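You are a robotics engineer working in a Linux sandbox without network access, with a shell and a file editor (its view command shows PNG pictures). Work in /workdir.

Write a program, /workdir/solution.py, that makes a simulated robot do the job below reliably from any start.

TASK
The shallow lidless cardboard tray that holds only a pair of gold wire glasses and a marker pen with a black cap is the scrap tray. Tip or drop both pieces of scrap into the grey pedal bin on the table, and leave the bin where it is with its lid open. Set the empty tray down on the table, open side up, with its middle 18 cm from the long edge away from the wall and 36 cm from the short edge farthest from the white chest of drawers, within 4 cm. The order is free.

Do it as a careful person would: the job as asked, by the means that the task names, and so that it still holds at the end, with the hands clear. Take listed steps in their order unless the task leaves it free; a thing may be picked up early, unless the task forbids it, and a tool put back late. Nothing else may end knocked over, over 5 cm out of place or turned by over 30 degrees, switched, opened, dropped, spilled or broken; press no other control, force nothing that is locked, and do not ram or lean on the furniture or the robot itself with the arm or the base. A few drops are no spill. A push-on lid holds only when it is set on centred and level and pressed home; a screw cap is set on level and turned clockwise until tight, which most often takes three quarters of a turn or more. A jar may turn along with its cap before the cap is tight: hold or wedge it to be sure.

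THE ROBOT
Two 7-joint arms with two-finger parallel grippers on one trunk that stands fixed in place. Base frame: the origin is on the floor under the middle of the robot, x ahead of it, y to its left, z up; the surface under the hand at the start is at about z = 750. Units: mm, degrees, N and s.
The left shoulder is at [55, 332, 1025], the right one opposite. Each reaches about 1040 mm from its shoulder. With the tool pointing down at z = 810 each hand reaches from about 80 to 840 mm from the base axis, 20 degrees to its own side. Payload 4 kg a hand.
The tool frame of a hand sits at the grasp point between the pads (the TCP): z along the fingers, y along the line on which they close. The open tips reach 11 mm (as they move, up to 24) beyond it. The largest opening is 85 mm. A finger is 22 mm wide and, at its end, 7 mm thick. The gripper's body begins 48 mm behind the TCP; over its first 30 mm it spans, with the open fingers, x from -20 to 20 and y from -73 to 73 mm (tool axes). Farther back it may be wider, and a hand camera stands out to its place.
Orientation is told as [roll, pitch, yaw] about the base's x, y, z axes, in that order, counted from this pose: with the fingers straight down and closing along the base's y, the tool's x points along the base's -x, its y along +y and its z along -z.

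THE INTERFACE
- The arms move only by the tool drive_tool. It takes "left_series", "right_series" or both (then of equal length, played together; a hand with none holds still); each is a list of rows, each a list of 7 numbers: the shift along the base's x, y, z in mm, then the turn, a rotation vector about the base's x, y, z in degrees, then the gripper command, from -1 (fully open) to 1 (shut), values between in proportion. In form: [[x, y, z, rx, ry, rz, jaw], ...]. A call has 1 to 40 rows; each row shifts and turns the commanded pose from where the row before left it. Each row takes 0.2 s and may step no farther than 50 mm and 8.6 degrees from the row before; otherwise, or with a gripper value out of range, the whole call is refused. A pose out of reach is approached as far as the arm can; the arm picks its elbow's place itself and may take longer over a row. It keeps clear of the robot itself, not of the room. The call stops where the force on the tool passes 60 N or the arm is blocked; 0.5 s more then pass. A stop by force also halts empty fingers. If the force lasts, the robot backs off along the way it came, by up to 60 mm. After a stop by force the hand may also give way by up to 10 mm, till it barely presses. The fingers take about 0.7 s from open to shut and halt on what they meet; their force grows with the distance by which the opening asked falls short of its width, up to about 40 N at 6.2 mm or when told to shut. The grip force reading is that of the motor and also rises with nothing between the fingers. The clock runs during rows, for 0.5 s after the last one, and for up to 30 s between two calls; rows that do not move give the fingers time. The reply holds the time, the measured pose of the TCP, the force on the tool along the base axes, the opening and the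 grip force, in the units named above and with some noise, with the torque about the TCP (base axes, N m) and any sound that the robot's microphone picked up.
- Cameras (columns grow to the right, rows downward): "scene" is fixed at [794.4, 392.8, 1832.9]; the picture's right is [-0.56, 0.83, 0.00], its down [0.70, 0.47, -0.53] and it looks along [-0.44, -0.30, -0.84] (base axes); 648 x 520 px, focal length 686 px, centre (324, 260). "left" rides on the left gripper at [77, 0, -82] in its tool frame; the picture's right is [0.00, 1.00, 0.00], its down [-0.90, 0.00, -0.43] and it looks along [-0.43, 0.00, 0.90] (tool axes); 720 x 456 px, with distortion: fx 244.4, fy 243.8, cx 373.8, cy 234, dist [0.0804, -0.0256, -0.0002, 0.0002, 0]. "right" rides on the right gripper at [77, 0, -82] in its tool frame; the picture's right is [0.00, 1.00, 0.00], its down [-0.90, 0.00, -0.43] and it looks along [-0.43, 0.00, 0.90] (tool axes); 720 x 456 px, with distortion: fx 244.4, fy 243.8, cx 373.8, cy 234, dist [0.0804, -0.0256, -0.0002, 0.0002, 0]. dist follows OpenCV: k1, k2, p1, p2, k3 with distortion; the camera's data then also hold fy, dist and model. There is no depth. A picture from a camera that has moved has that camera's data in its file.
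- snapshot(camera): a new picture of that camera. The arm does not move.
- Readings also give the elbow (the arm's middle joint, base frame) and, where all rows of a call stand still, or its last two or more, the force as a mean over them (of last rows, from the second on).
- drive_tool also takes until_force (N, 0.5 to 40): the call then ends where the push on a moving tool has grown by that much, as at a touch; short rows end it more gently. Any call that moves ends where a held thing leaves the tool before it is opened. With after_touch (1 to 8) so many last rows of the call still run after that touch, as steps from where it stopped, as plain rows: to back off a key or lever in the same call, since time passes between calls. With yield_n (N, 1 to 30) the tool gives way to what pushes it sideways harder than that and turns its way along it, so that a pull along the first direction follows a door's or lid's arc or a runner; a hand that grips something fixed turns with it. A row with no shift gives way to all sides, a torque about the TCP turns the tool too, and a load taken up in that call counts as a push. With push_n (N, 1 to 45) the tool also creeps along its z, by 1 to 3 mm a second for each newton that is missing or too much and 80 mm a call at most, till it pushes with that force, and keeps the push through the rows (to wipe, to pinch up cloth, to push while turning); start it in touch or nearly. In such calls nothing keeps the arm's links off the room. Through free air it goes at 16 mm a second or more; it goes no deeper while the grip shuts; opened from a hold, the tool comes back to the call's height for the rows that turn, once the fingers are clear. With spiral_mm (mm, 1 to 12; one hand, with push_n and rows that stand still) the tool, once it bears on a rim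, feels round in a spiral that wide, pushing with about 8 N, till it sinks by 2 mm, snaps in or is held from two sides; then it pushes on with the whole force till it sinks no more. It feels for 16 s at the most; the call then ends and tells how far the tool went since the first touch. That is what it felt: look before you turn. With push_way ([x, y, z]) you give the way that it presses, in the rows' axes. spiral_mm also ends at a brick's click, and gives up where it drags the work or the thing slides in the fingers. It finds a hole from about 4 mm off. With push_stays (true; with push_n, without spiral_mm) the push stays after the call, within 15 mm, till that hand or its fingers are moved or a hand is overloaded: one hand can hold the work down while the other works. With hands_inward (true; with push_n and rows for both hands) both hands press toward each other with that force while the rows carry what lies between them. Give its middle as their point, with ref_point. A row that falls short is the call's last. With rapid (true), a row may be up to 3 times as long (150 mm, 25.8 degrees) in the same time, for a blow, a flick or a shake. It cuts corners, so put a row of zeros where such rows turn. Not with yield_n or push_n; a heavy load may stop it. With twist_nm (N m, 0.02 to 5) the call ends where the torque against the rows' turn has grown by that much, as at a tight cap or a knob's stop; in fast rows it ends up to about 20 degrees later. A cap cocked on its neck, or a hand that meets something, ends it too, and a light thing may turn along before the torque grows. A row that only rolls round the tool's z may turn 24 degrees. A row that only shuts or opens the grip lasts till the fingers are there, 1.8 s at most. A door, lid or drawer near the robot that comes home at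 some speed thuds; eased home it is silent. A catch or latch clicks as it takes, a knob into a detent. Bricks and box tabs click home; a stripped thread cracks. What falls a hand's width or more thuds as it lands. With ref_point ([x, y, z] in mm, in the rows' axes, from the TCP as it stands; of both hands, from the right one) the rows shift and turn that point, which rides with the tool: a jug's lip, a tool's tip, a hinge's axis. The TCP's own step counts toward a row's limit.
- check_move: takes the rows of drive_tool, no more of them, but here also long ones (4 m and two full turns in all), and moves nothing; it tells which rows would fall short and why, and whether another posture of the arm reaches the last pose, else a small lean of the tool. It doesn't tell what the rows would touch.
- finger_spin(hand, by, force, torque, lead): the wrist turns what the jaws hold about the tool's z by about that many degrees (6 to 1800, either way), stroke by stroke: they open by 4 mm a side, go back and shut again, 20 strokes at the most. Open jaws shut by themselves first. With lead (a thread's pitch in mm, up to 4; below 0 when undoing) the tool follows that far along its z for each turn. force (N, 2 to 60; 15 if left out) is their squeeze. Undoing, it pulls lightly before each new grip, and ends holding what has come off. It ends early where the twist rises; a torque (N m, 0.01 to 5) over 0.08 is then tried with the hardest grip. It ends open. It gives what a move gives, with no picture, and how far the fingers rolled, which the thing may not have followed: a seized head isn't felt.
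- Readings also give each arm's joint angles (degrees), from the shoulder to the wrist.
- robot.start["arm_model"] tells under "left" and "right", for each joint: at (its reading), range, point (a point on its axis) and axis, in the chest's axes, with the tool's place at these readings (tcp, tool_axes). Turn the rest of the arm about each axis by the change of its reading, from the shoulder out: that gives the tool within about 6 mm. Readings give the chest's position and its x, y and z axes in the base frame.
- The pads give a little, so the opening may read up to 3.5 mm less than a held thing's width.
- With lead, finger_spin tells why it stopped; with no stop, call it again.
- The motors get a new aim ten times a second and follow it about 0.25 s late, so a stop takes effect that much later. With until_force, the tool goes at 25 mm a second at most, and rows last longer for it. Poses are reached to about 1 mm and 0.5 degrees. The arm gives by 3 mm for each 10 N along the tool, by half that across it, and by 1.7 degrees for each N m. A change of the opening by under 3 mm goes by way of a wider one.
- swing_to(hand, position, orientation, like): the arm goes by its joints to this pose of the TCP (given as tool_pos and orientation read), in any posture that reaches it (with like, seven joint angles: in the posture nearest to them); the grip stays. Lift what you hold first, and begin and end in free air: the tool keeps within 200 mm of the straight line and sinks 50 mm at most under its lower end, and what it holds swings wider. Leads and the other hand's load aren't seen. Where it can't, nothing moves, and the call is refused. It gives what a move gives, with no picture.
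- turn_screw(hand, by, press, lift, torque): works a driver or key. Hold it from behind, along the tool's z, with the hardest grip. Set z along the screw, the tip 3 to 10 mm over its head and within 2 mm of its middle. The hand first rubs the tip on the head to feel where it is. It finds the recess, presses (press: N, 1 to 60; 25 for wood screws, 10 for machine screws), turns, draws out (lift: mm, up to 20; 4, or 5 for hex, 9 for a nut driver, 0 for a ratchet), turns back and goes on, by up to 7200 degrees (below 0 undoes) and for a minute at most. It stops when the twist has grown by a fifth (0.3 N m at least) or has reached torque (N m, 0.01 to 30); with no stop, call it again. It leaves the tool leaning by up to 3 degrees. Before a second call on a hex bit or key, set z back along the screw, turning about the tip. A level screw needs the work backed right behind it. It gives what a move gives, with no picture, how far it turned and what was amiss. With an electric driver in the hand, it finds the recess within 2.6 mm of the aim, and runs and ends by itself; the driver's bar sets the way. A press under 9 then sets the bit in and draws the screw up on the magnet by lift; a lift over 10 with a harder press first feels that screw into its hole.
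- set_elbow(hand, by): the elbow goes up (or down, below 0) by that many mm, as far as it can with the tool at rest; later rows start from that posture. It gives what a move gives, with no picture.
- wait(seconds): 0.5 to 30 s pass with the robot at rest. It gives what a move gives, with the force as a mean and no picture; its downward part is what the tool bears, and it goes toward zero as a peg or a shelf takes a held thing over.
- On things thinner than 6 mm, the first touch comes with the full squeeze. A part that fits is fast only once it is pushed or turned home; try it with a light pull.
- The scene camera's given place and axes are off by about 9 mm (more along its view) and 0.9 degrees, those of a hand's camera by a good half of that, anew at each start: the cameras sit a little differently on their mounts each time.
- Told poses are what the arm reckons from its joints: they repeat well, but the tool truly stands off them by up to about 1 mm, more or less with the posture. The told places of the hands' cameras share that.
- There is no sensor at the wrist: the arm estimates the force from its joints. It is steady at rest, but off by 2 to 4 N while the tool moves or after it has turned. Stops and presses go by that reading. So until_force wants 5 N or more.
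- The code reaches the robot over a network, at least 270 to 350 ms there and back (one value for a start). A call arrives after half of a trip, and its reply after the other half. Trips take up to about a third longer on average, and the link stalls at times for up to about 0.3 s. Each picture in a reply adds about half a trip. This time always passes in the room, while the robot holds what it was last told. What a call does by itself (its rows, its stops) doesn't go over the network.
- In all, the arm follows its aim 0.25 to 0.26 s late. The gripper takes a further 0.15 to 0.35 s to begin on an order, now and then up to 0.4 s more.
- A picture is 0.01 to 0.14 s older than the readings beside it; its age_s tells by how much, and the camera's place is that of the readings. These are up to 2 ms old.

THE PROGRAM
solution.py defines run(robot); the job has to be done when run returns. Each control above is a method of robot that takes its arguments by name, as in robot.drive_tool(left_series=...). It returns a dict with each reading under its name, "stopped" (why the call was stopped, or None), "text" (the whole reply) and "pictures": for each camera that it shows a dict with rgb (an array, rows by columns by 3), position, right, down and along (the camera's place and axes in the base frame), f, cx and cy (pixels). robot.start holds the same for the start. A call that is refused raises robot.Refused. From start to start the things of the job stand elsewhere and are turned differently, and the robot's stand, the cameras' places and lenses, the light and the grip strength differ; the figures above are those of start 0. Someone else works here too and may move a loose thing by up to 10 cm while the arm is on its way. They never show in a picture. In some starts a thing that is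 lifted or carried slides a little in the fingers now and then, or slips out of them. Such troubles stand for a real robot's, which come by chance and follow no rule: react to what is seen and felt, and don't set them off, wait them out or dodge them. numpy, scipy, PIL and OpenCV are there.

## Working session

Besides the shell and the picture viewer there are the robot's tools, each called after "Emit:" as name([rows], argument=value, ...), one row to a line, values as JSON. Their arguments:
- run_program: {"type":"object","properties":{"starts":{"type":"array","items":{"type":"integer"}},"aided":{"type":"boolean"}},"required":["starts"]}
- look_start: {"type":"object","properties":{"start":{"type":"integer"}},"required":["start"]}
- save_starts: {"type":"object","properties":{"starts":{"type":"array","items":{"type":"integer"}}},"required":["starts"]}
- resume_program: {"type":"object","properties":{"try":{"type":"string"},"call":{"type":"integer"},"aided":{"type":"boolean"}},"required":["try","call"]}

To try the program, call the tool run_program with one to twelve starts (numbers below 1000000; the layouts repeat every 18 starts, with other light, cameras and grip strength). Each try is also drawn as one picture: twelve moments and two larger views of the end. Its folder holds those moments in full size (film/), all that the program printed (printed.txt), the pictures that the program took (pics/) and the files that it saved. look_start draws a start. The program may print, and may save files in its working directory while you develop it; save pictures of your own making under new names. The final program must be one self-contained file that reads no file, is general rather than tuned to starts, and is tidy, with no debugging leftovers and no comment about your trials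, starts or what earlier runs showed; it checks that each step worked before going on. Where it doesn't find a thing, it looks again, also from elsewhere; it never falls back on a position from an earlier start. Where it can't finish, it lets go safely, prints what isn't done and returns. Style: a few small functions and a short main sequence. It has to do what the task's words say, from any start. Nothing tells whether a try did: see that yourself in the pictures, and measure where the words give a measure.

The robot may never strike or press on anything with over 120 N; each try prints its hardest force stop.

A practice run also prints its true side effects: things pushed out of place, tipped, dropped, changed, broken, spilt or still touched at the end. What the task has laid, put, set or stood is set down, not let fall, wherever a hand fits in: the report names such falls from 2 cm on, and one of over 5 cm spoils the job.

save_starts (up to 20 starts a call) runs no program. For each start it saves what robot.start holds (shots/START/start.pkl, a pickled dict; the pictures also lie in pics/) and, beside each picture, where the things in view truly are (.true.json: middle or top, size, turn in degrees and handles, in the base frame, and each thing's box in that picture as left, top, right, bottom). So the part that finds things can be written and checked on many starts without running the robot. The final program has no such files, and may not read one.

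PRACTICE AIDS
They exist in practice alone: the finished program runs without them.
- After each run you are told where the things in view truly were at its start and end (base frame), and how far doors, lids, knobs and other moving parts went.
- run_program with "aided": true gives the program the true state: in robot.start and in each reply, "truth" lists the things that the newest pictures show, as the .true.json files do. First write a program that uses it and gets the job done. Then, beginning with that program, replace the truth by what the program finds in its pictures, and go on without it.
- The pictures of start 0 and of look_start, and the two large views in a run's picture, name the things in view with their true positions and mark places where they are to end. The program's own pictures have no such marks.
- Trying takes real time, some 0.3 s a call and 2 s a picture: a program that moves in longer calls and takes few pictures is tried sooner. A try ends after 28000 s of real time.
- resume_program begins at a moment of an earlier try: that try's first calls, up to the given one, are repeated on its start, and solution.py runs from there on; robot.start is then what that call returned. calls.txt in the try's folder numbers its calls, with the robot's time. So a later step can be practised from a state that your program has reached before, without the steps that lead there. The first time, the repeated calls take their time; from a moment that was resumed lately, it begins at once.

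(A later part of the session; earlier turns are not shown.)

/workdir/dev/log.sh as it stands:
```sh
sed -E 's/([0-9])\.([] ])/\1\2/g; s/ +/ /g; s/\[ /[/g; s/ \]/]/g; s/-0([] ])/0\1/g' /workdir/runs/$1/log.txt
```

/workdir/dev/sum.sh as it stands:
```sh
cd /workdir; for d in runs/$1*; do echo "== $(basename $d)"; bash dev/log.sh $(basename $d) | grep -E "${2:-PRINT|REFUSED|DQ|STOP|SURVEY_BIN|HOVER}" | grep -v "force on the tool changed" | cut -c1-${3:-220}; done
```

Emit:
run_program(starts=[200,201,202,203,204,205,206,207,208,209,210,213], aided=true)

```text
start 200: the program ran to its end; ended at 336 s after 106 calls; force stops 0; side effects: none; picture: runs/015_start200/film.png
truly, at the start (base frame, mm): gold wire glasses middle [617.0, -152.0, 766.0], turned -90.0 degrees; marker pen middle [775.0, -164.0, 762.0], turned -93.0 degrees; left stock box middle [680.0, -150.0, 779.0], turned -90.0 degrees; packing table top [945.0, -50.0, 750.0], turned -90.0 degrees; pedal bin lid middle [589.0, 364.0, 1224.0], turned to 94.0 degrees (shut 0.0, open 94.0); pedal bin middle [608.0, 217.0, 922.0], turned 7.0 degrees
truly, at the end (base frame, mm): marker pen middle [559.0, 284.0, 783.0], turned 54.0 degrees; left stock box middle [678.0, -339.0, 779.0], turned -90.0 degrees; packing table top [945.0, -50.0, 750.0], turned -90.0 degrees; pedal bin lid middle [589.0, 364.0, 1224.0], turned to 94.0 degrees (shut 0.0, open 94.0)
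truly, parts that move: pedal bin lid turns from 0 (shut) to 94 (open) degrees: 94 at the start, 94 to 94 on the way, 94 at the end; left temple arm turns from 85 (shut) to 0 (open) degrees: 85 at the start, -0 to 85 on the way, -0 at the end; right temple arm turns from 88 (shut) to 0 (open) degrees: 87.6 at the start, 0 to 87.7 on the way, 0 at the end; right temple arm turns from 88 (shut) to 0 (open) degrees: 87.6 at the start, 87.6 to 87.6 on the way, 87.6 at the end; left temple arm turns from 85 (shut) to 0 (open) degrees: 85 at the start, 85 to 85 on the way, 85 at the end; left temple arm turns from 85 (shut) to 0 (open) degrees: -0 at the start, -0 to -0 on the way, -0 at the end; pedal turns from 0 (shut) to 6 (open) degrees: -0 at the start, -0 to -0 on the way, -0 at the end; right temple arm turns from 88 (shut) to 0 (open) degrees: 0 at the start, 0 to 0 on the way, 0 at the end

start 201: the program ran to its end; ended at 324 s after 101 calls; force stops 0; side effects: none; picture: runs/015_start201/film.png
truly, at the start (base frame, mm): gold wire glasses middle [417.0, -52.0, 766.0], turned -90.0 degrees; bin top [505.0, 301.0, 774.0], turned 97.0 degrees; marker pen middle [575.0, -64.0, 762.0], turned -93.0 degrees; left stock box middle [480.0, -50.0, 779.0], turned -90.0 degrees; packing table top [745.0, 50.0, 750.0], turned -90.0 degrees; pedal bin lid middle [358.0, 284.0, 1224.0], turned to 94.0 degrees (shut 0.0, open 94.0); pedal bin middle [505.0, 301.0, 922.0], turned 97.0 degrees; pedal middle [654.0, 318.0, 789.0], turned to -0.0 degrees (shut 0.0, open 6.0); lid ear middle [712.0, 307.0, 804.0], turned to 0.0 degrees (shut 0.0, open 90.0); corner tab middle [704.0, 262.0, 805.0], turned to 0.0 degrees (shut 0.0, open 90.0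); lid ear middle [696.0, 466.0, 814.0], turned to 90.0 degrees (shut 0.0, open 90.0); box near end wall middle [696.0, 216.0, 806.0], turned to 3.0 degrees (shut 0.0, open 90.0); box near end wall middle [695.0, 214.0, 803.0], turned to 0.0 degrees (shut 0.0, open 90.0); corner tab middle [691.0, 169.0, 807.0], turned to 5.0 degrees (shut 0.0, open 90.0); corner tab middle [691.0, 167.0, 804.0], turned to 0.0 degrees (shut 0.0, open 90.0); tuck flap middle [775.0, 470.0, 843.0], turned to 90.0 degrees (shut 0.0, open 105.0)
truly, at the end (base frame, mm): left stock box middle [480.0, -238.0, 779.0], turned -90.0 degrees; packing table top [745.0, 50.0, 750.0], turned -90.0 degrees; pedal bin lid middle [358.0, 284.0, 1224.0], turned to 94.0 degrees (shut 0.0, open 94.0)
truly, parts that move: pedal bin lid turns from 0 (shut) to 94 (open) degrees: 94 at the start, 94 to 94 on the way, 94 at the end; pedal turns from 0 (shut) to 6 (open) degrees: -0 at the start, -0 to -0 on the way, -0 at the end; lid ear turns from 0 (shut) to 90 (open) degrees: 0 at the start, 0 to 0 on the way, 0 at the end; corner tab turns from 0 (shut) to 90 (open) degrees: 0 at the start, 0 to 5 on the way, 5 at the end; lid ear turns from 0 (shut) to 90 (open) degrees: 90 at the start, 90 to 90 on the way, 90 at the end; box near end wall turns from 0 (shut) to 90 (open) degrees: 3 at the start, 3 to 3 on the way, 3 at the end; box near end wall turns from 0 (shut) to 90 (open) degrees: 0 at the start, 0 to 0 on the way, 0 at the end; corner tab turns from 0 (shut) to 90 (open) degrees: 0 at the start, 0 to 0 on the way, 0 at the end

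start 202: the program ran to its end; ended at 328 s after 106 calls; force stops 0; side effects: none; picture: runs/015_start202/film.png
truly, at the start (base frame, mm): gold wire glasses middle [417.0, -52.0, 766.0], turned -90.0 degrees; marker pen middle [575.0, -64.0, 762.0], turned -93.0 degrees; left stock box middle [480.0, -50.0, 779.0], turned -90.0 degrees; packing table top [745.0, 50.0, 750.0], turned -90.0 degrees; pedal bin lid middle [491.0, 170.0, 1224.0], turned to 94.0 degrees (shut 0.0, open 94.0); pedal bin middle [477.0, 317.0, 922.0], turned -175.0 degrees; pedal middle [463.0, 466.0, 789.0], turned to -0.0 degrees (shut 0.0, open 6.0)
truly, at the end (base frame, mm): left stock box middle [481.0, -235.0, 779.0], turned -90.0 degrees; packing table top [745.0, 50.0, 750.0], turned -90.0 degrees
truly, parts that move: pedal bin lid turns from 0 (shut) to 94 (open) degrees: 94 at the start, 94 to 94 on the way, 94 at the end; pedal turns from 0 (shut) to 6 (open) degrees: -0 at the start, -0 to -0 on the way, -0 at the end; right temple arm turns from 88 (shut) to 0 (open) degrees: 87.6 at the start, 0 to 87.7 on the way, 0 at the end; left temple arm turns from 85 (shut) to 0 (open) degrees: 85 at the start, 85 to 85 on the way, 85 at the end; left temple arm turns from 85 (shut) to 0 (open) degrees: -0 at the start, -0 to -0 on the way, -0 at the end; right temple arm turns from 88 (shut) to 0 (open) degrees: 87.6 at the start, 87.6 to 87.6 on the way, 87.6 at the end; corner tab turns from 0 (shut) to 90 (open) degrees: 0 at the start, 0 to 0 on the way, 0 at the end; corner tab turns from 0 (shut) to 90 (open) degrees: 5 at the start, 0 to 5 on the way, 0 at the end

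start 203: the program ran to its end; ended at 334 s after 106 calls; force stops 0; side effects: none; picture: runs/015_start203/film.png
truly, at the start (base frame, mm): gold wire glasses middle [417.0, -52.0, 766.0], turned -90.0 degrees; marker pen middle [575.0, -64.0, 762.0], turned -93.0 degrees; left stock box middle [480.0, -50.0, 779.0], turned -90.0 degrees; packing table top [745.0, 50.0, 750.0], turned -90.0 degrees; pedal bin lid middle [590.0, 149.0, 1224.0], turned to 94.0 degrees (shut 0.0, open 94.0); pedal bin middle [457.0, 214.0, 922.0], turned -116.0 degrees; pedal middle [322.0, 280.0, 789.0], turned to -0.0 degrees (shut 0.0, open 6.0)
truly, at the end (base frame, mm): left stock box middle [481.0, -241.0, 779.0], turned -90.0 degrees; packing table top [745.0, 50.0, 750.0], turned -90.0 degrees; pedal bin lid middle [590.0, 149.0, 1224.0], turned to 94.0 degrees (shut 0.0, open 94.0)
truly, parts that move: pedal bin lid turns from 0 (shut) to 94 (open) degrees: 94 at the start, 94 to 94 on the way, 94 at the end; pedal turns from 0 (shut) to 6 (open) degrees: -0 at the start, -0 to -0 on the way, -0 at the end; right temple arm turns from 88 (shut) to 0 (open) degrees: 87.6 at the start, 0 to 87.6 on the way, 0 at the end; left temple arm turns from 85 (shut) to 0 (open) degrees: 85 at the start, -0 to 85 on the way, -0 at the end; left temple arm turns from 85 (shut) to 0 (open) degrees: 85 at the start, 85 to 85 on the way, 85 at the end; left temple arm turns from 85 (shut) to 0 (open) degrees: -0 at the start, -0 to -0 on the way, -0 at the end; right temple arm turns from 88 (shut) to 0 (open) degrees: 87.6 at the start, 87.6 to 87.6 on the way, 87.6 at the end; right temple arm turns from 88 (shut) to 0 (open) degrees: 0 at the start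, 0 to 0 on the way, 0 at the end

start 204: the program ran to its end; ended at 409 s after 137 calls; force stops 0; side effects: none; picture: runs/015_start204/film.png
truly, at the start (base frame, mm): gold wire glasses middle [467.0, -102.0, 766.0], turned -90.0 degrees; marker pen middle [625.0, -114.0, 762.0], turned -93.0 degrees; left stock box middle [530.0, -100.0, 779.0], turned -90.0 degrees; packing table top [795.0, 0.0, 750.0], turned -90.0 degrees; pedal bin lid middle [628.0, 284.0, 1224.0], turned to 94.0 degrees (shut 0.0, open 94.0); pedal bin middle [480.0, 282.0, 922.0], turned -89.0 degrees; pedal middle [330.0, 280.0, 789.0], turned to -0.0 degrees (shut 0.0, open 6.0)
truly, at the end (base frame, mm): left stock box middle [527.0, -287.0, 779.0], turned -89.0 degrees; packing table top [795.0, 0.0, 750.0], turned -90.0 degrees; pedal bin lid middle [628.0, 284.0, 1224.0], turned to 94.0 degrees (shut 0.0, open 94.0)
truly, parts that move: pedal bin lid turns from 0 (shut) to 94 (open) degrees: 94 at the start, 94 to 94 on the way, 94 at the end; pedal turns from 0 (shut) to 6 (open) degrees: -0 at the start, -0 to -0 on the way, -0 at the end; left temple arm turns from 85 (shut) to 0 (open) degrees: -0 at the start, -0 to 85.1 on the way, -0 at the end; right temple arm turns from 88 (shut) to 0 (open) degrees: 0 at the start, 0 to 87.7 on the way, 0 at the end; left temple arm turns from 85 (shut) to 0 (open) degrees: -0 at the start, -0 to -0 on the way, -0 at the end; right temple arm turns from 88 (shut) to 0 (open) degrees: 0 at the start, 0 to 0 on the way, 0 at the end; right temple arm turns from 88 (shut) to 0 (open) degrees: 87.7 at the start, 87.7 to 87.7 on the way, 87.7 at the end; left temple arm turns from 85 (shut) to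 0 (open) degrees: 85 at the start, 85 to 85 on the way, 85 at the end
survey: the tray is not to be seen
discard: the pair of glasses is not in the fingers

start 205: the program ran to its end; ended at 325 s after 105 calls; force stops 0; side effects: none; picture: runs/015_start205/film.png
truly, at the start (base frame, mm): gold wire glasses middle [467.0, -102.0, 766.0], turned -90.0 degrees; marker pen middle [625.0, -114.0, 762.0], turned -93.0 degrees; left stock box middle [530.0, -100.0, 779.0], turned -90.0 degrees; pedal bin lid middle [601.0, 233.0, 1224.0], turned to 94.0 degrees (shut 0.0, open 94.0); pedal bin middle [454.0, 250.0, 922.0], turned -97.0 degrees; pedal middle [305.0, 267.0, 789.0], turned to -0.0 degrees (shut 0.0, open 6.0)
truly, at the end (base frame, mm): left stock box middle [532.0, -291.0, 779.0], turned -90.0 degrees
truly, parts that move: pedal bin lid turns from 0 (shut) to 94 (open) degrees: 94 at the start, 94 to 94 on the way, 94 at the end; pedal turns from 0 (shut) to 6 (open) degrees: -0 at the start, -0 to -0 on the way, -0 at the end; right temple arm turns from 88 (shut) to 0 (open) degrees: 87.6 at the start, 0 to 87.6 on the way, 0 at the end; left temple arm turns from 85 (shut) to 0 (open) degrees: 85 at the start, -0 to 85 on the way, -0 at the end; right temple arm turns from 88 (shut) to 0 (open) degrees: 87.6 at the start, 87.6 to 87.6 on the way, 87.6 at the end; left temple arm turns from 85 (shut) to 0 (open) degrees: 85 at the start, 85 to 85 on the way, 85 at the end; left temple arm turns from 85 (shut) to 0 (open) degrees: -0 at the start, -0 to -0 on the way, -0 at the end; right temple arm turns from 88 (shut) to 0 (open) degrees: 0 at the start, 0 to 0 on the way, 0 at the end

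start 206: the program ran to its end; ended at 323 s after 106 calls; force stops 0; side effects: none; picture: runs/015_start206/film.png
truly, at the start (base frame, mm): gold wire glasses middle [467.0, -52.0, 766.0], turned -90.0 degrees; marker pen middle [625.0, -64.0, 762.0], turned -93.0 degrees; left stock box middle [530.0, -50.0, 779.0], turned -90.0 degrees; packing table top [795.0, 50.0, 750.0], turned -90.0 degrees; pedal bin lid middle [500.0, 437.0, 1224.0], turned to 94.0 degrees (shut 0.0, open 94.0); pedal bin middle [480.0, 290.0, 922.0], turned -8.0 degrees; pedal middle [460.0, 141.0, 789.0], turned to -0.0 degrees (shut 0.0, open 6.0)
truly, at the end (base frame, mm): gold wire glasses middle [482.0, 312.0, 787.0], turned -110.0 degrees; marker pen middle [437.0, 309.0, 783.0], turned 70.0 degrees; left stock box middle [527.0, -237.0, 779.0], turned -90.0 degrees; packing table top [795.0, 50.0, 750.0], turned -90.0 degrees; pedal bin lid middle [500.0, 437.0, 1224.0], turned to 94.0 degrees (shut 0.0, open 94.0)
truly, parts that move: pedal bin lid turns from 0 (shut) to 94 (open) degrees: 94 at the start, 94 to 94 on the way, 94 at the end; pedal turns from 0 (shut) to 6 (open) degrees: -0 at the start, -0 to -0 on the way, -0 at the end; right temple arm turns from 88 (shut) to 0 (open) degrees: 87.6 at the start, 0 to 87.7 on the way, 0 at the end; left temple arm turns from 85 (shut) to 0 (open) degrees: 85 at the start, -0 to 85 on the way, -0 at the end; right temple arm turns from 88 (shut) to 0 (open) degrees: 87.6 at the start, 87.6 to 87.7 on the way, 87.7 at the end; left temple arm turns from 85 (shut) to 0 (open) degrees: 85 at the start, 85 to 85 on the way, 85 at the end; left temple arm turns from 85 (shut) to 0 (open)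 degrees: -0 at the start, -0 to -0 on the way, -0 at the end; right temple arm turns from 88 (shut) to 0 (open) degrees: 0 at the start, 0 to 0 on the way, 0 at the end

start 207: the program ran to its end; ended at 388 s after 124 calls; force stops 0; side effects: none; picture: runs/015_start207/film.png
truly, at the start (base frame, mm): gold wire glasses middle [417.0, -102.0, 766.0], turned -90.0 degrees; bin top [436.0, 262.0, 774.0], turned 11.0 degrees; marker pen middle [575.0, -114.0, 762.0], turned -93.0 degrees; left stock box middle [480.0, -100.0, 779.0], turned -90.0 degrees; packing table top [745.0, 0.0, 750.0], turned -90.0 degrees; pedal bin lid middle [408.0, 407.0, 1224.0], turned to 94.0 degrees (shut 0.0, open 94.0); pedal bin middle [436.0, 262.0, 922.0], turned 11.0 degrees; pedal middle [465.0, 115.0, 789.0], turned to -0.0 degrees (shut 0.0, open 6.0); box near end wall middle [696.0, 166.0, 806.0], turned to 3.0 degrees (shut 0.0, open 90.0); corner tab middle [704.0, 212.0, 805.0], turned to 0.0 degrees (shut 0.0, open 90.0); box near end wall middle [695.0, 164.0, 803.0], turned to 0.0 degrees (shut 0.0, open 90.0); lid ear middle [712.0, 257.0, 804.0], turned to 0.0 degrees (shut 0.0, open 90.0); corner tab middle [691.0, 119.0, 807.0], turned to 5.0 degrees (shut 0.0, open 90.0); corner tab middle [691.0, 117.0, 804.0], turned to 0.0 degrees (shut 0.0, open 90.0); lid ear middle [696.0, 416.0, 814.0], turned to 90.0 degrees (shut 0.0, open 90.0); left temple arm middle [427.0, -106.0, 755.0], turned to 85.0 degrees (shut 85.0, open 0.0)
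truly, at the end (base frame, mm): left stock box middle [473.0, -290.0, 779.0], turned -90.0 degrees; packing table top [745.0, 0.0, 750.0], turned -90.0 degrees; pedal bin lid middle [408.0, 407.0, 1224.0], turned to 94.0 degrees (shut 0.0, open 94.0)
truly, parts that move: pedal bin lid turns from 0 (shut) to 94 (open) degrees: 94 at the start, 94 to 94 on the way, 94 at the end; pedal turns from 0 (shut) to 6 (open) degrees: -0 at the start, -0 to -0 on the way, -0 at the end; box near end wall turns from 0 (shut) to 90 (open) degrees: 3 at the start, 3 to 3 on the way, 3 at the end; corner tab turns from 0 (shut) to 90 (open) degrees: 0 at the start, 0 to 5 on the way, 5 at the end; box near end wall turns from 0 (shut) to 90 (open) degrees: 0 at the start, 0 to 0 on the way, 0 at the end; lid ear turns from 0 (shut) to 90 (open) degrees: 0 at the start, 0 to 0 on the way, 0 at the end; corner tab turns from 0 (shut) to 90 (open) degrees: 0 at the start, 0 to 0 on the way, 0 at the end; lid ear turns from 0 (shut) to 90 (open) degrees: 90 at the start, 90 to 90 on the way, 90 at the end
survey: the tray is not to be seen

start 208: the program ran to its end; ended at 318 s after 104 calls; force stops 0; side effects: none; picture: runs/015_start208/film.png
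truly, at the start (base frame, mm): gold wire glasses middle [417.0, -52.0, 766.0], turned -90.0 degrees; marker pen middle [575.0, -64.0, 762.0], turned -93.0 degrees; left stock box middle [480.0, -50.0, 779.0], turned -90.0 degrees; pedal bin lid middle [590.0, 185.0, 1224.0], turned to 94.0 degrees (shut 0.0, open 94.0); pedal bin middle [454.0, 244.0, 922.0], turned -114.0 degrees; pedal middle [316.0, 304.0, 789.0], turned to -0.0 degrees (shut 0.0, open 6.0)
truly, at the end (base frame, mm): left stock box middle [482.0, -241.0, 779.0], turned -90.0 degrees; packing table top [745.0, 50.0, 750.0], turned -90.0 degrees
truly, parts that move: pedal bin lid turns from 0 (shut) to 94 (open) degrees: 94 at the start, 94 to 94 on the way, 94 at the end; pedal turns from 0 (shut) to 6 (open) degrees: -0 at the start, -0 to -0 on the way, -0 at the end; right temple arm turns from 88 (shut) to 0 (open) degrees: 87.6 at the start, 0 to 87.7 on the way, 0 at the end; left temple arm turns from 85 (shut) to 0 (open) degrees: 85 at the start, -0 to 85 on the way, -0 at the end; right temple arm turns from 88 (shut) to 0 (open) degrees: 87.6 at the start, 87.6 to 87.6 on the way, 87.6 at the end; left temple arm turns from 85 (shut) to 0 (open) degrees: 85 at the start, 85 to 85 on the way, 85 at the end; left temple arm turns from 85 (shut) to 0 (open) degrees: -0 at the start, -0 to -0 on the way, -0 at the end; right temple arm turns from 88 (shut) to 0 (open) degrees: 0 at the start, 0 to 0 on the way, 0 at the end

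start 209: the program ran to its end; ended at 332 s after 105 calls; force stops 0; side effects: none; picture: runs/015_start209/film.png
truly, at the start (base frame, mm): gold wire glasses middle [467.0, -2.0, 766.0], turned -90.0 degrees; marker pen middle [625.0, -14.0, 762.0], turned -93.0 degrees; left stock box middle [530.0, 0.0, 779.0], turned -90.0 degrees; packing table top [795.0, 100.0, 750.0], turned -90.0 degrees; pedal bin lid middle [460.0, 489.0, 1224.0], turned to 94.0 degrees (shut 0.0, open 94.0); pedal bin middle [476.0, 342.0, 922.0], turned 6.0 degrees; pedal middle [493.0, 193.0, 789.0], turned to -0.0 degrees (shut 0.0, open 6.0)
truly, at the end (base frame, mm): left stock box middle [525.0, -187.0, 779.0], turned -90.0 degrees; packing table top [795.0, 100.0, 750.0], turned -90.0 degrees; pedal bin lid middle [460.0, 489.0, 1224.0], turned to 94.0 degrees (shut 0.0, open 94.0)
truly, parts that move: pedal bin lid turns from 0 (shut) to 94 (open) degrees: 94 at the start, 94 to 94 on the way, 94 at the end; pedal turns from 0 (shut) to 6 (open) degrees: -0 at the start, -0 to -0 on the way, -0 at the end; right temple arm turns from 88 (shut) to 0 (open) degrees: 87.6 at the start, 0 to 87.7 on the way, 0 at the end; left temple arm turns from 85 (shut) to 0 (open) degrees: 85 at the start, 85 to 85 on the way, 85 at the end; left temple arm turns from 85 (shut) to 0 (open) degrees: -0 at the start, -0 to -0 on the way, -0 at the end; right temple arm turns from 88 (shut) to 0 (open) degrees: 87.6 at the start, 87.6 to 87.6 on the way, 87.6 at the end; corner tab turns from 0 (shut) to 90 (open) degrees: 0 at the start, 0 to 0 on the way, 0 at the end; corner tab turns from 0 (shut) to 90 (open) degrees: 5 at the start, 0 to 5 on the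 way, 0 at the end

start 210: the program ran to its end; ended at 334 s after 111 calls; force stops 0; side effects: none; picture: runs/015_start210/film.png
truly, at the start (base frame, mm): gold wire glasses middle [367.0, -2.0, 766.0], turned -90.0 degrees; bin top [420.0, 268.0, 774.0], turned -162.0 degrees; marker pen middle [525.0, -14.0, 762.0], turned -93.0 degrees; left stock box middle [430.0, 0.0, 779.0], turned -90.0 degrees; packing table top [695.0, 100.0, 750.0], turned -90.0 degrees; pedal bin lid middle [465.0, 127.0, 1224.0], turned to 94.0 degrees (shut 0.0, open 94.0); pedal bin middle [420.0, 268.0, 922.0], turned -162.0 degrees; pedal middle [374.0, 411.0, 789.0], turned to -0.0 degrees (shut 0.0, open 6.0); box near end wall middle [646.0, 266.0, 806.0], turned to 3.0 degrees (shut 0.0, open 90.0); corner tab middle [654.0, 312.0, 805.0], turned to 0.0 degrees (shut 0.0, open 90.0); corner tab middle [641.0, 219.0, 807.0], turned to 5.0 degrees (shut 0.0, open 90.0); lid ear middle [662.0, 357.0, 804.0], turned to 0.0 degrees (shut 0.0, open 90.0); corner tab middle [641.0, 217.0, 804.0], turned to 0.0 degrees (shut 0.0, open 90.0)
truly, at the end (base frame, mm): left stock box middle [426.0, -187.0, 779.0], turned -90.0 degrees; packing table top [695.0, 100.0, 750.0], turned -90.0 degrees
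truly, parts that move: pedal bin lid turns from 0 (shut) to 94 (open) degrees: 94 at the start, 94 to 94 on the way, 94 at the end; pedal turns from 0 (shut) to 6 (open) degrees: -0 at the start, -0 to -0 on the way, -0 at the end; box near end wall turns from 0 (shut) to 90 (open) degrees: 3 at the start, 3 to 3 on the way, 3 at the end; corner tab turns from 0 (shut) to 90 (open) degrees: 0 at the start, 0 to 5 on the way, 5 at the end; lid ear turns from 0 (shut) to 90 (open) degrees: 0 at the start, 0 to 0 on the way, 0 at the end; corner tab turns from 0 (shut) to 90 (open) degrees: 0 at the start, 0 to 0 on the way, 0 at the end; box near end wall turns from 0 (shut) to 90 (open) degrees: 3 at the start, 3 to 3 on the way, 3 at the end; box near end wall turns from 0 (shut) to 90 (open) degrees: 0 at the start, 0 to 0 on the way, 0 at the end

start 213: the program ran to its end; ended at 337 s after 109 calls; force stops 0; side effects: none; picture: runs/015_start213/film.png
truly, at the start (base frame, mm): gold wire glasses middle [467.0, -2.0, 766.0], turned -90.0 degrees; marker pen middle [625.0, -14.0, 762.0], turned -93.0 degrees; left stock box middle [530.0, 0.0, 779.0], turned -90.0 degrees; packing table top [795.0, 100.0, 750.0], turned -90.0 degrees; pedal bin lid middle [506.0, 160.0, 1224.0], turned to 94.0 degrees (shut 0.0, open 94.0); pedal bin middle [477.0, 305.0, 922.0], turned -169.0 degrees; pedal middle [447.0, 452.0, 789.0], turned to -0.0 degrees (shut 0.0, open 6.0)
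truly, at the end (base frame, mm): left stock box middle [530.0, -188.0, 779.0], turned -90.0 degrees; packing table top [795.0, 100.0, 750.0], turned -90.0 degrees
truly, parts that move: pedal bin lid turns from 0 (shut) to 94 (open) degrees: 94 at the start, 94 to 94 on the way, 94 at the end; pedal turns from 0 (shut) to 6 (open) degrees: -0 at the start, -0 to -0 on the way, -0 at the end; right temple arm turns from 88 (shut) to 0 (open) degrees: 87.6 at the start, 0 to 87.7 on the way, 0 at the end; left temple arm turns from 85 (shut) to 0 (open) degrees: 85 at the start, -0 to 85 on the way, -0 at the end; right temple arm turns from 88 (shut) to 0 (open) degrees: 87.6 at the start, 87.6 to 87.7 on the way, 87.7 at the end; left temple arm turns from 85 (shut) to 0 (open) degrees: 85 at the start, 85 to 85 on the way, 85 at the end; left temple arm turns from 85 (shut) to 0 (open) degrees: -0 at the start, -0 to -0 on the way, -0 at the end; right temple arm turns from 88 (shut) to 0 (open) degrees: 0 at the start, 0 to 0 on the way, 0 at the end
```

```bash
cd /workdir; bash dev/sum.sh 015 "REFUSED|DQ|STOP" 160; grep -c "heard" runs/015*/log.txt | cut -d: -f2 | tr '\n' ' '
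```

```text
== 015_start200
== 015_start201
== 015_start202
REFUSED right it found no way there; nothing moved [42 18 -24 35 32 66 -14] [71 30 7 32 35 35 -44] [449 345 1538]
== 015_start203
 sw r 141 [367 -13 1166] [5 32 -90] F [0 1 -2] w 85.2 DQ[-24 1 -24 -1 0 0 0][37 0 8 93 -26 67 65] 
== 015_start204
 dr r 165 [470 -136 877] [-4 0 -90] F [0 -2 -2] w 0.0 STOP stopped in row 9 (right hand): the held thing left the tool; the comma G[476 -121 784 -99 74] M[625 -
== 015_start205
== 015_start206
== 015_start207
== 015_start208
== 015_start209
 sw l 68 [468 305 1422] [43 1 -121] F [0 2 -2] w 85.2 DQ[-15 0 -15 0 0 0 0][-14 0 6 50 -32 98 -53] 
== 015_start210
 sw l 58 [434 470 1350] [21 -30 -54] F [-1 -2 1] w 85.1 DQ[-15 1 -15 0 1 0 0][-62 1 -19 59 -30 98 -99] 
== 015_start213
2 2 2 2 2 2 2 2 2 2 2 2 
```

```bash
cd /workdir && ls && ls dev && cat dev/mk.sh && cat dev/log.sh && bash dev/log.sh 015_start204 | head -40
```

```text
__pycache__
dev
pics
runs
shots
solution.py
start0
tab.py
aid.py
base.py
cfg.py
data.py
dbg.py
ed.py
inj.py
log.sh
mk.sh
mkprobe.sh
mounts.pkl
old
p0_head.py
p1_arm.py
p2_plan.py
p3_find.py
p3_vis.py
p4_act.py
probe.py
sheet.py
show.py
sol.py
sum.sh
t_ba.py
t_bin.py
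t_bin2.py
t_cal.py
t_dq.py
t_edge.py
t_left.py
t_lidshow.py
t_pc.py
t_pc2.py
t_pc3.py
t_plan.py
t_rim.py
t_start.py
t_tray.py
t_tray2.py
t_vis.py
undef.py
vis.py
cd /workdir; cat dev/p0_head.py dev/p1_arm.py dev/p2_plan.py dev/p3_vis.py dev/p3_find.py dev/p4_act.py "$@" > solution.py; python -m py_compile solution.py; wc -l solution.py
sed -E 's/([0-9])\.([] ])/\1\2/g; s/ +/ /g; s/\[ /[/g; s/ \]/]/g; s/-0([] ])/0\1/g' /workdir/runs/$1/log.txt
 snap 1 right
 snap 2 left
 snap 3 scene
FIND_BIN [486 277] 0.0 z1095 s0.99
FIT table's corner [717 -349] 3.0 z750 s0.66
FIT tray [982 -297] 89.2 z812 s0.19
 sw r 11 [496 -338 1208] [-28 -26 101] F [-1 -1 0] w 85.1 G[467 -102 766 -90 5] M[625 -114 762 -93 90] T[530 -100 779 -90 0]
 sw r 15 [629 -313 1135] [-30 12 164] F [2 -4 1] w 85.1 
 sw r 21 [783 -298 1043] [16 12 -94] F [2 -2 0] w 85.1 
 snap 4 right
FIT tray [1021 -297] 89.6 z806 s0.30
 sw r 27 [779 -180 1036] [14 19 -95] F [2 0 -1] w 85.1 
 snap 5 right
FIT tray [768 -254] 45.0 z797 s0.24
 sw r 34 [769 -28 1035] [15 18 -94] F [1 -2 0] w 85.1 
 snap 6 right
FIT tray [825 129] -1.5 z814 s0.26
 sw r 40 [759 72 1014] [14 28 -95] F [2 -2 -1] w 85.1 
 snap 7 right
FIT tray [826 172] -7.1 z811 s0.21
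PRINT survey: the tray is not to be seen
 snap 8 right
 snap 9 left
 snap 10 scene
FIND_BIN [486 280] 0.0 z1095 s0.76
FIT table's corner [709 -238] 0.4 z750 s0.27
 sw r 51 [667 -288 1068] [11 15 -92] F [3 -1 0] w 85.1 
 sw r 54 [402 -460 1085] [0 11 -89] F [2 -3 -1] w 85.1 
 snap 11 right
FIT table's corner [346 -650] 0.4 z750 s0.83
FIT tray [576 97] -1.9 z794 s0.11
 sw r 61 [496 -459 1055] [0 11 -98] F [-1 -1 -1] w 85.1 
 snap 12 right
FIT tray [472 -560] -10.9 z824 s0.14
 sw r 69 [499 -609 1055] [0 11 -96] F [1 0 -1] w 85.1 
 snap 13 right
FIT tray [520 -636] 85.1 z812 s0.10
 sw r 77 [508 -312 1055] [0 11 -86] F [0 0 0] w 85.1 
 snap 14 right
FIT tray [524 -105] 0.4 z804 s0.47
```

```bash
cd /workdir/dev && cat p0_head.py p1_arm.py p2_plan.py
```

```text
"""Drop the glasses and the marker from the scrap tray into the pedal bin, then set the tray down.

The right hand does the work; the left one steps aside and watches the bin.
Lengths are in mm and angles in degrees, in the base frame unless said otherwise.
"""
from contextlib import suppress
from dataclasses import dataclass, replace
from itertools import chain, product

import cv2
import numpy as np
from scipy.spatial.distance import cdist
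from scipy.spatial.transform import Rotation

TABLE_Z = 750.0
MAT = np.array([320.0, 1280.0])         # the dark mat along the table's edge away from the wall
GOAL = np.array([180.0, 360.0])         # the tray's middle, from that edge and from the short edge
TRAY_HALF = np.array([125.0, 83.0])
TRAY_TOP, TRAY_WALL, TRAY_FLOOR = TABLE_Z + 58, 4.0, TABLE_Z + 3
BIN_RADIUS, BIN_MOUTH, BIN_TOP = 125.0, 114.0, TABLE_Z + 345
LID_OUT, LID_Z = 141.0, TABLE_Z + 474   # the open lid's middle: off the bin's axis, and its height
LID_SIDES = np.arange(-180, 180, 3)
MOUTH_DOUBT = 0.28                      # a fit below this is not the bin's mouth
FULL_OPENING = 85.0
PLAY = 16.0                             # how much wider than a piece the fingers come down round it
HAND_CAMERA = np.array([77.0, 0.0, -82.0])
HOVER = 85.0                            # how far from a grasp the hand takes its last look
UP = np.array([0.0, 0.0, 1.0])
FINGERS_DOWN = np.diag([-1.0, 1.0, -1.0])
RNG = np.random.default_rng(0)


class Trouble(Exception):
    """A step did not work out."""


@dataclass
class Place:
    """Where a thing stands on the table and which way it is turned."""
    xy: np.ndarray
    angle: float
    z: float = TABLE_Z      # the height at which its outline was seen
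    score: float = 0.0      # how well that outline fitted, up to 1

    def world(self, points):
        return np.asarray(points, float) @ turn("z", self.angle).T + [*self.xy, 0]

    def local(self, points):
        return (np.asarray(points, float) - [*self.xy, 0]) @ turn("z", self.angle)

    def beyond(self, points, half):
        """How far points lie outside a rectangle round this place, as seen from above."""
        return box_distance(self.local(points)[..., :2], half)


def turn(order, angles):
    return Rotation.from_euler(order, angles, degrees=True).as_matrix()


def length(vectors):
    return np.sqrt(np.square(vectors).sum(-1))


def box_distance(offsets, half):
    """Signed distance from a box round the origin."""
    over = np.abs(offsets) - half
    return length(np.maximum(over, 0)) + np.minimum(over.max(-1), 0)


# ---------------------------------------------------------------- arms

JOINT_SPARE = 12                        # kept from the ends of each joint's range
HAND_BALLS = np.array([                 # x, y, z and radius in the tool's frame
    (0, 0, -250, 45), (0, 0, -195, 45), (0, 0, -140, 45), (0, 0, -85, 42),
    (-50, 0, -95, 30), (77, 0, -95, 24), (60, -28, -150, 28), (60, 28, -150, 28),
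    (0, -50, -60, 25), (0, 50, -60, 25), (0, -35, -25, 24), (0, 35, -25, 24), (0, -22, 8, 20), (0, 22, 8, 20)], float)
FINGER_BALLS = 6                        # so many of them, at the end, are the fingers


class Arm:
    """One arm: its readings, its kinematics and the balls that stand for its body."""

    def __init__(self, robot, readings, side):
        self.robot, self.readings, self.side = robot, readings, side
        model = {key: np.array(value, float) for key, value in robot.start["arm_model"][side].items()}
        chest, axes = np.array(readings["chest position"]), np.array(readings["chest axes"])
        self.zero, self.limits = model["at"], model["range"].T
        self.points, self.axes = chest + model["point"] @ axes, model["axis"] @ axes
        self.tcp, self.tool = chest + model["tcp"] @ axes, (model["tool_axes"] @ axes).T
        self.opening = FULL_OPENING
        self.load = np.zeros((0, 4))    # balls for what the hand holds
        self.refused = np.zeros((0, 7))  # postures that the robot would not go to

    def read(self, name):
        return np.array(self.readings[f"{self.side}_{name}"], float)

    def pose(self):
        return self.read("tool_pos"), turn("xyz", self.read("orientation")) @ FINGERS_DOWN

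    def forward(self, joints):
        """For many postures: the tool's place and axes, and each joint's place and axis."""
        spin, shift = np.tile(np.eye(3), (len(joints), 1, 1)), np.zeros((len(joints), 3))
        points, axes = [], []
        for point, axis, angle in zip(self.points, self.axes, (joints - self.zero).T):
            points.append(spin @ point + shift)
            axes.append(spin @ axis)
            spin = spin @ Rotation.from_rotvec(np.outer(angle, axis), degrees=True).as_matrix()
            shift = points[-1] - spin @ point
        return spin @ self.tcp + shift, spin @ self.tool, np.stack(points, 1), np.stack(axes, 1)

    def spans(self, places, tools):
        """Which tool poses put the wrist within the arm's length of the shoulder."""
        return length(places - 310 * tools[:, :, 2] - self.points[1]) < 730

    def solve(self, places, tools, seeds=None):
        """Postures for many tool poses, and which of them are met."""
        joints = seeds
        if seeds is None:
            joints = np.tile(self.limits.mean(0), (len(places), 1)) + [0, 30, 0, 0, 0, 60, 0]
            joints += RNG.normal(size=joints.shape) * [25, 15, 25, 15, 25, 25, 90]
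        for _ in range(30):
            place, tool, points, axes = self.forward(joints)
            twist = Rotation.from_matrix(tools @ tool.transpose(0, 2, 1)).as_rotvec()
            error = np.hstack([(places - place) / 300, twist])
            slope = np.dstack([np.cross(axes, place[:, None] - points) / 300, axes])
            step = slope @ np.linalg.solve(slope.transpose(0, 2, 1) @ slope + 0.003 * np.eye(6), error[..., None])
            step = np.degrees(step[..., 0])
            step /= np.maximum(1, np.abs(step).max(1, keepdims=True) / 25)
            joints = np.clip(joints + step, self.limits[0] + JOINT_SPARE, self.limits[1] - JOINT_SPARE)
        return joints, length(error) < 0.004

    def balls(self, joints):
        """For many postures: the middles of the balls of arm, hand and load; and their radii."""
        place, tool, points, _ = self.forward(joints)
        upper = np.linspace(points[:, 1], points[:, 3], 5, axis=1)
        fore = np.linspace(points[:, 3], points[:, 5], 7, axis=1)[:, 1:]
        hand = np.vstack([HAND_BALLS, self.load])
        middles = np.hstack([upper, fore, place[:, None] + hand[:, :3] @ tool.transpose(0, 2, 1)])
        return middles, np.r_[55, 55, 55, 55, 62, 52, 46, 42, 42, 46, 52, hand[:, 3]]

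    def call(self, control, **arguments):
        """Use one of the robot's controls and tell why it stopped, if it did."""
        self.readings.update(control(**arguments))
        return self.readings["stopped"]

    def slide(self, place, tool=None, step=20, **options):
        """Move the tool in a straight line."""
        here, now = self.pose()
        twist = Rotation.from_matrix((now if tool is None else tool) @ now.T).as_rotvec(degrees=True)
        count = int(np.clip(np.ceil(max(length(place - here) / step, length(twist) / 4)), 1, 40))
        row = [*((place - here) / count), *(twist / count), 1 - 2 * self.opening / FULL_OPENING]
        return self.call(self.robot.drive_tool, **{f"{self.side}_series": [list(map(float, row))] * count}, **options)

    def grip(self, opening):
        """Open or shut the fingers and tell how far apart they end."""
        self.opening = opening
        self.slide(self.pose()[0])
        return float(self.read("gripper_width"))

    def swing(self, joints):
        """Go to a posture by the joints."""
        place, tool = (part[0] for part in self.forward(joints[None])[:2])
        angles = Rotation.from_matrix(tool @ FINGERS_DOWN).as_euler("xyz", degrees=True)
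        try:
            return self.call(self.robot.swing_to, hand=self.side, position=place.tolist(),
                             orientation=angles.tolist(), like=joints.tolist())
        except self.robot.Refused:
            self.refused = np.vstack([self.refused, joints])
            raise


# ---------------------------------------------------------------- ways through the room

class Room:
    """The robot and what it has found so far."""

    def __init__(self, robot):
        readings = dict(robot.start)
        self.robot = robot
        self.left, self.right = Arm(robot, readings, "left"), Arm(robot, readings, "right")
        self.table = self.tray = self.bin = None    # the table's corner; the bin's angle points to its lid
        self.lid_seen = False
        self.in_tray = {}                           # each piece's best fit at the last look into the tray
        self.watched = None                         # the bin's mouth as the left camera has it
        self.mount = np.zeros(3)                    # how the right camera sits off its told place


def mat_middle(room, z=TABLE_Z):
    return Place(room.table.world([*MAT / 2, 0])[:2], room.table.angle, z)


def bin_distance(place, points):
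    """Distance from the bin's wall, its pedal and its upright lid with the tab on top."""
    local = place.local(points)
    x, y, z = np.moveaxis(local, -1, 0)
    wall = np.hypot(np.hypot(x, y) - (BIN_RADIUS + BIN_MOUTH) / 2, np.maximum(z - BIN_TOP + 6, 0)) - 6
    out = x - LID_OUT - 0.07 * (z - LID_Z)
    lid = np.hypot(out, np.maximum(np.hypot(y, z - LID_Z) - BIN_RADIUS + 12, 0)) - 16
    tab = length(np.stack([out, np.maximum(np.abs(y) - 30, 0), z - LID_Z - BIN_RADIUS - 10], -1)) - 14
    pedal = box_distance(local - [-150, 0, TABLE_Z], [30, 45, 48])
    return np.min([wall, lid, tab, pedal], 0)


def clearances(room, arm, joints):
    """For many postures: how far each ball of the arm stays from everything else, and where it is."""
    middles, radii = arm.balls(joints)
    other = room.left if arm is room.right else room.right
    others, sizes = other.balls(other.read("joint angles")[None])
    gaps = [(cdist(middles.reshape(-1, 3), others[0]) - sizes).min(1).reshape(middles.shape[:2]) - 15,
            middles[..., 0] + 200,                                              # the room behind the robot
            length(middles[..., :2] - [-40, 0]) - 70,                           # the robot's mast
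            box_distance(middles - [-60, 0, 1600], [90, 150, 130]),             # its head
            middles[..., 2] - np.where(middles[..., 0] < 200, 900, TRAY_TOP)]   # its trunk, things on the table
    if room.lid_seen:
        gaps.append(bin_distance(room.bin, middles))
    elif room.bin:
        gaps.append(length(middles[..., :2] - room.bin.xy) - np.hypot(LID_OUT, BIN_RADIUS) - 30)
    return np.min(gaps, 0) - radii, middles


def elbow_lift(middles):
    """1 where the elbow is as high as it can be, 0 where it points sideways."""
    shoulder, elbow, wrist = (middles[..., ball, :] for ball in (0, 4, 10))
    normal, level = np.cross(wrist - shoulder, elbow - shoulder), np.cross(wrist - shoulder, UP)
    return (normal * level).sum(-1) / (length(normal) * length(level))


def rate_ways(room, arm, ways, steps=10):
    """The cost of each way (a row of postures), and each ball's least clearance along it."""
    joints = np.linspace(ways[:, :-1], ways[:, 1:], steps, axis=2, endpoint=False)
    joints = np.hstack([joints.reshape(len(ways), -1, 7), ways[:, -1:]])
    gaps, middles = clearances(room, arm, joints.reshape(-1, 7))
    gaps, middles = gaps.reshape(*joints.shape[:2], -1), middles.reshape(*joints.shape[:2], -1, 3)
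    risk = 30 * (np.exp(-gaps / 12).sum(-1) + (length(joints[:, :, None] - arm.refused) < 15).sum(-1))
    risk += 60 * np.maximum(0.5 - elbow_lift(middles), 0)    # the robot does not keep to a low elbow
    if len(arm.load):                               # a load stays over the mat, where it could be picked up again
        risk += np.clip(mat_middle(room).beyond(middles[:, :, -3], MAT / 2 - 80) / 20, 0, 6)
    stride = length(np.diff(middles, axis=1)).max(-1) + 2 * length(np.diff(joints, axis=1))
    return (stride * (1 + stride / 200 + risk[:, 1:])).sum(1) + 60 * risk[:, -1], gaps.min(1)


def vary(arm, ways, spread):
    """Shift the postures between the ends of ways by chance."""
    between = ways[..., 1:-1, :]
    between[:] = np.clip(RNG.normal(between, spread), arm.limits[0] + JOINT_SPARE, arm.limits[1] - JOINT_SPARE)
    return ways


def plan(room, arm, goals, prices):
    """Breed ways to the goal postures; give the best clear one and the number of its goal."""
    start = arm.read("joint angles")
    allowed = np.minimum(clearances(room, arm, start[None])[0][0] - 4, 10)
    prices = np.where(clearances(room, arm, goals)[0].min(1) > 12, prices, np.inf)
    usable = np.flatnonzero(prices < prices.min() + 1500)
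    for _ in range(3 if len(usable) else 0):
        ends = np.resize(RNG.permutation(usable), 300)
        ways = np.linspace(start, goals[ends], 4, axis=1)
        ways[100:] = vary(arm, ways[100:], 20)
        costs = rate_ways(room, arm, ways)[0] + prices[ends]
        for spread, keep in zip(np.geomspace(15, 2, 24), np.geomspace(40, 4, 24).astype(int)):
            best = np.argsort(costs)[:keep]
            ways, costs, ends = ways[best], costs[best], ends[best]
            young = vary(arm, np.repeat(ways[:, None], 80 // keep, 1), spread)
            rates = rate_ways(room, arm, young.reshape(-1, 4, 7))[0].reshape(keep, -1) + prices[ends, None]
            better = rates.min(1) < costs
            ways[better], costs[better] = young[better, rates[better].argmin(1)], rates[better].min(1)
        way, end = ways[costs.argmin()], ends[costs.argmin()]
        options = [(rate_ways(room, arm, part[None], 120 // (len(part) - 1)), part) for part in (way[::3], way)]
        for (_, gaps), part in sorted(options, key=lambda option: option[0][0][0] + 50 * len(option[1])):
            if (gaps[0] >= allowed).all():
                return part, end
    raise Trouble(f"the {arm.side} arm finds no clear way")


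def follow(arm, way):
    """Swing along a way in short legs, and tell whether the arm kept to it."""
    for start, stop in zip(way, way[1:]):
        legs = np.linspace(start, stop, int(np.abs(stop - start)[:6].max() // 50) + 2)
        for here, there in zip(legs, legs[1:]):
            if np.abs(arm.read("joint angles") - here).max() > 20:
                return False
            if stopped := arm.swing(there):
                raise Trouble(stopped)
    return True


def travel(room, arm, goals, prices):
    """Go to the best of some postures, and tell which it was."""
    for _ in range(8):
        way, end = plan(room, arm, goals, prices)
        with suppress(room.robot.Refused):
            if follow(arm, way):
                return end
    raise Trouble(f"the {arm.side} arm does not follow its ways")


def reach(room, arm, places, tools, prices):
    """Bring the tool to the best of many poses."""
    near = np.flatnonzero(arm.spans(places, tools))[:500]
    if not len(near):
        raise Trouble(f"the {arm.side} arm does not reach that far")
    joints, good = arm.solve(places[near], tools[near])
    travel(room, arm, joints, np.where(good, prices[near], np.inf))


def drop_poses(room, arm, count=40000):
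    """Tool poses that hold the load in or just over the bin's mouth, and the price of each."""
    angles = RNG.uniform([-180, 0, -40], [180, 85, 40], (count, 3))  # no finger comes under the load
    tools = turn("ZYZ", angles) @ FINGERS_DOWN
    middles = room.bin.world(RNG.uniform([-45, -45, BIN_TOP - 10], [45, 45, BIN_TOP + 130], (count, 3)))
    places = middles - tools @ arm.load[:, :3].mean(0)
    near = arm.spans(places, tools)
    places, tools = places[near], tools[near]
    balls = np.vstack([HAND_BALLS, arm.load])
    points = places[:, None] + balls[:, :3] @ tools.transpose(0, 2, 1)
    gap = (bin_distance(room.bin, points) - balls[:, 3]).min(1)
    load = room.bin.local(points[:, len(HAND_BALLS):])
    inside = BIN_MOUTH - (length(load[..., :2]) + arm.load[:, 3]).max(1)
    prices = (20 * np.maximum(55 - inside, 0) + 30 * np.maximum(40 - gap, 0)
              + 5 * np.maximum(load[..., 2].min(1) - BIN_TOP, 0) + 400 * np.abs(tools[:, 2, 1]))
    best = [i for i in np.argsort(prices) if inside[i] > 20 and gap[i] > 15]
    return places[best], tools[best], prices[best]
```

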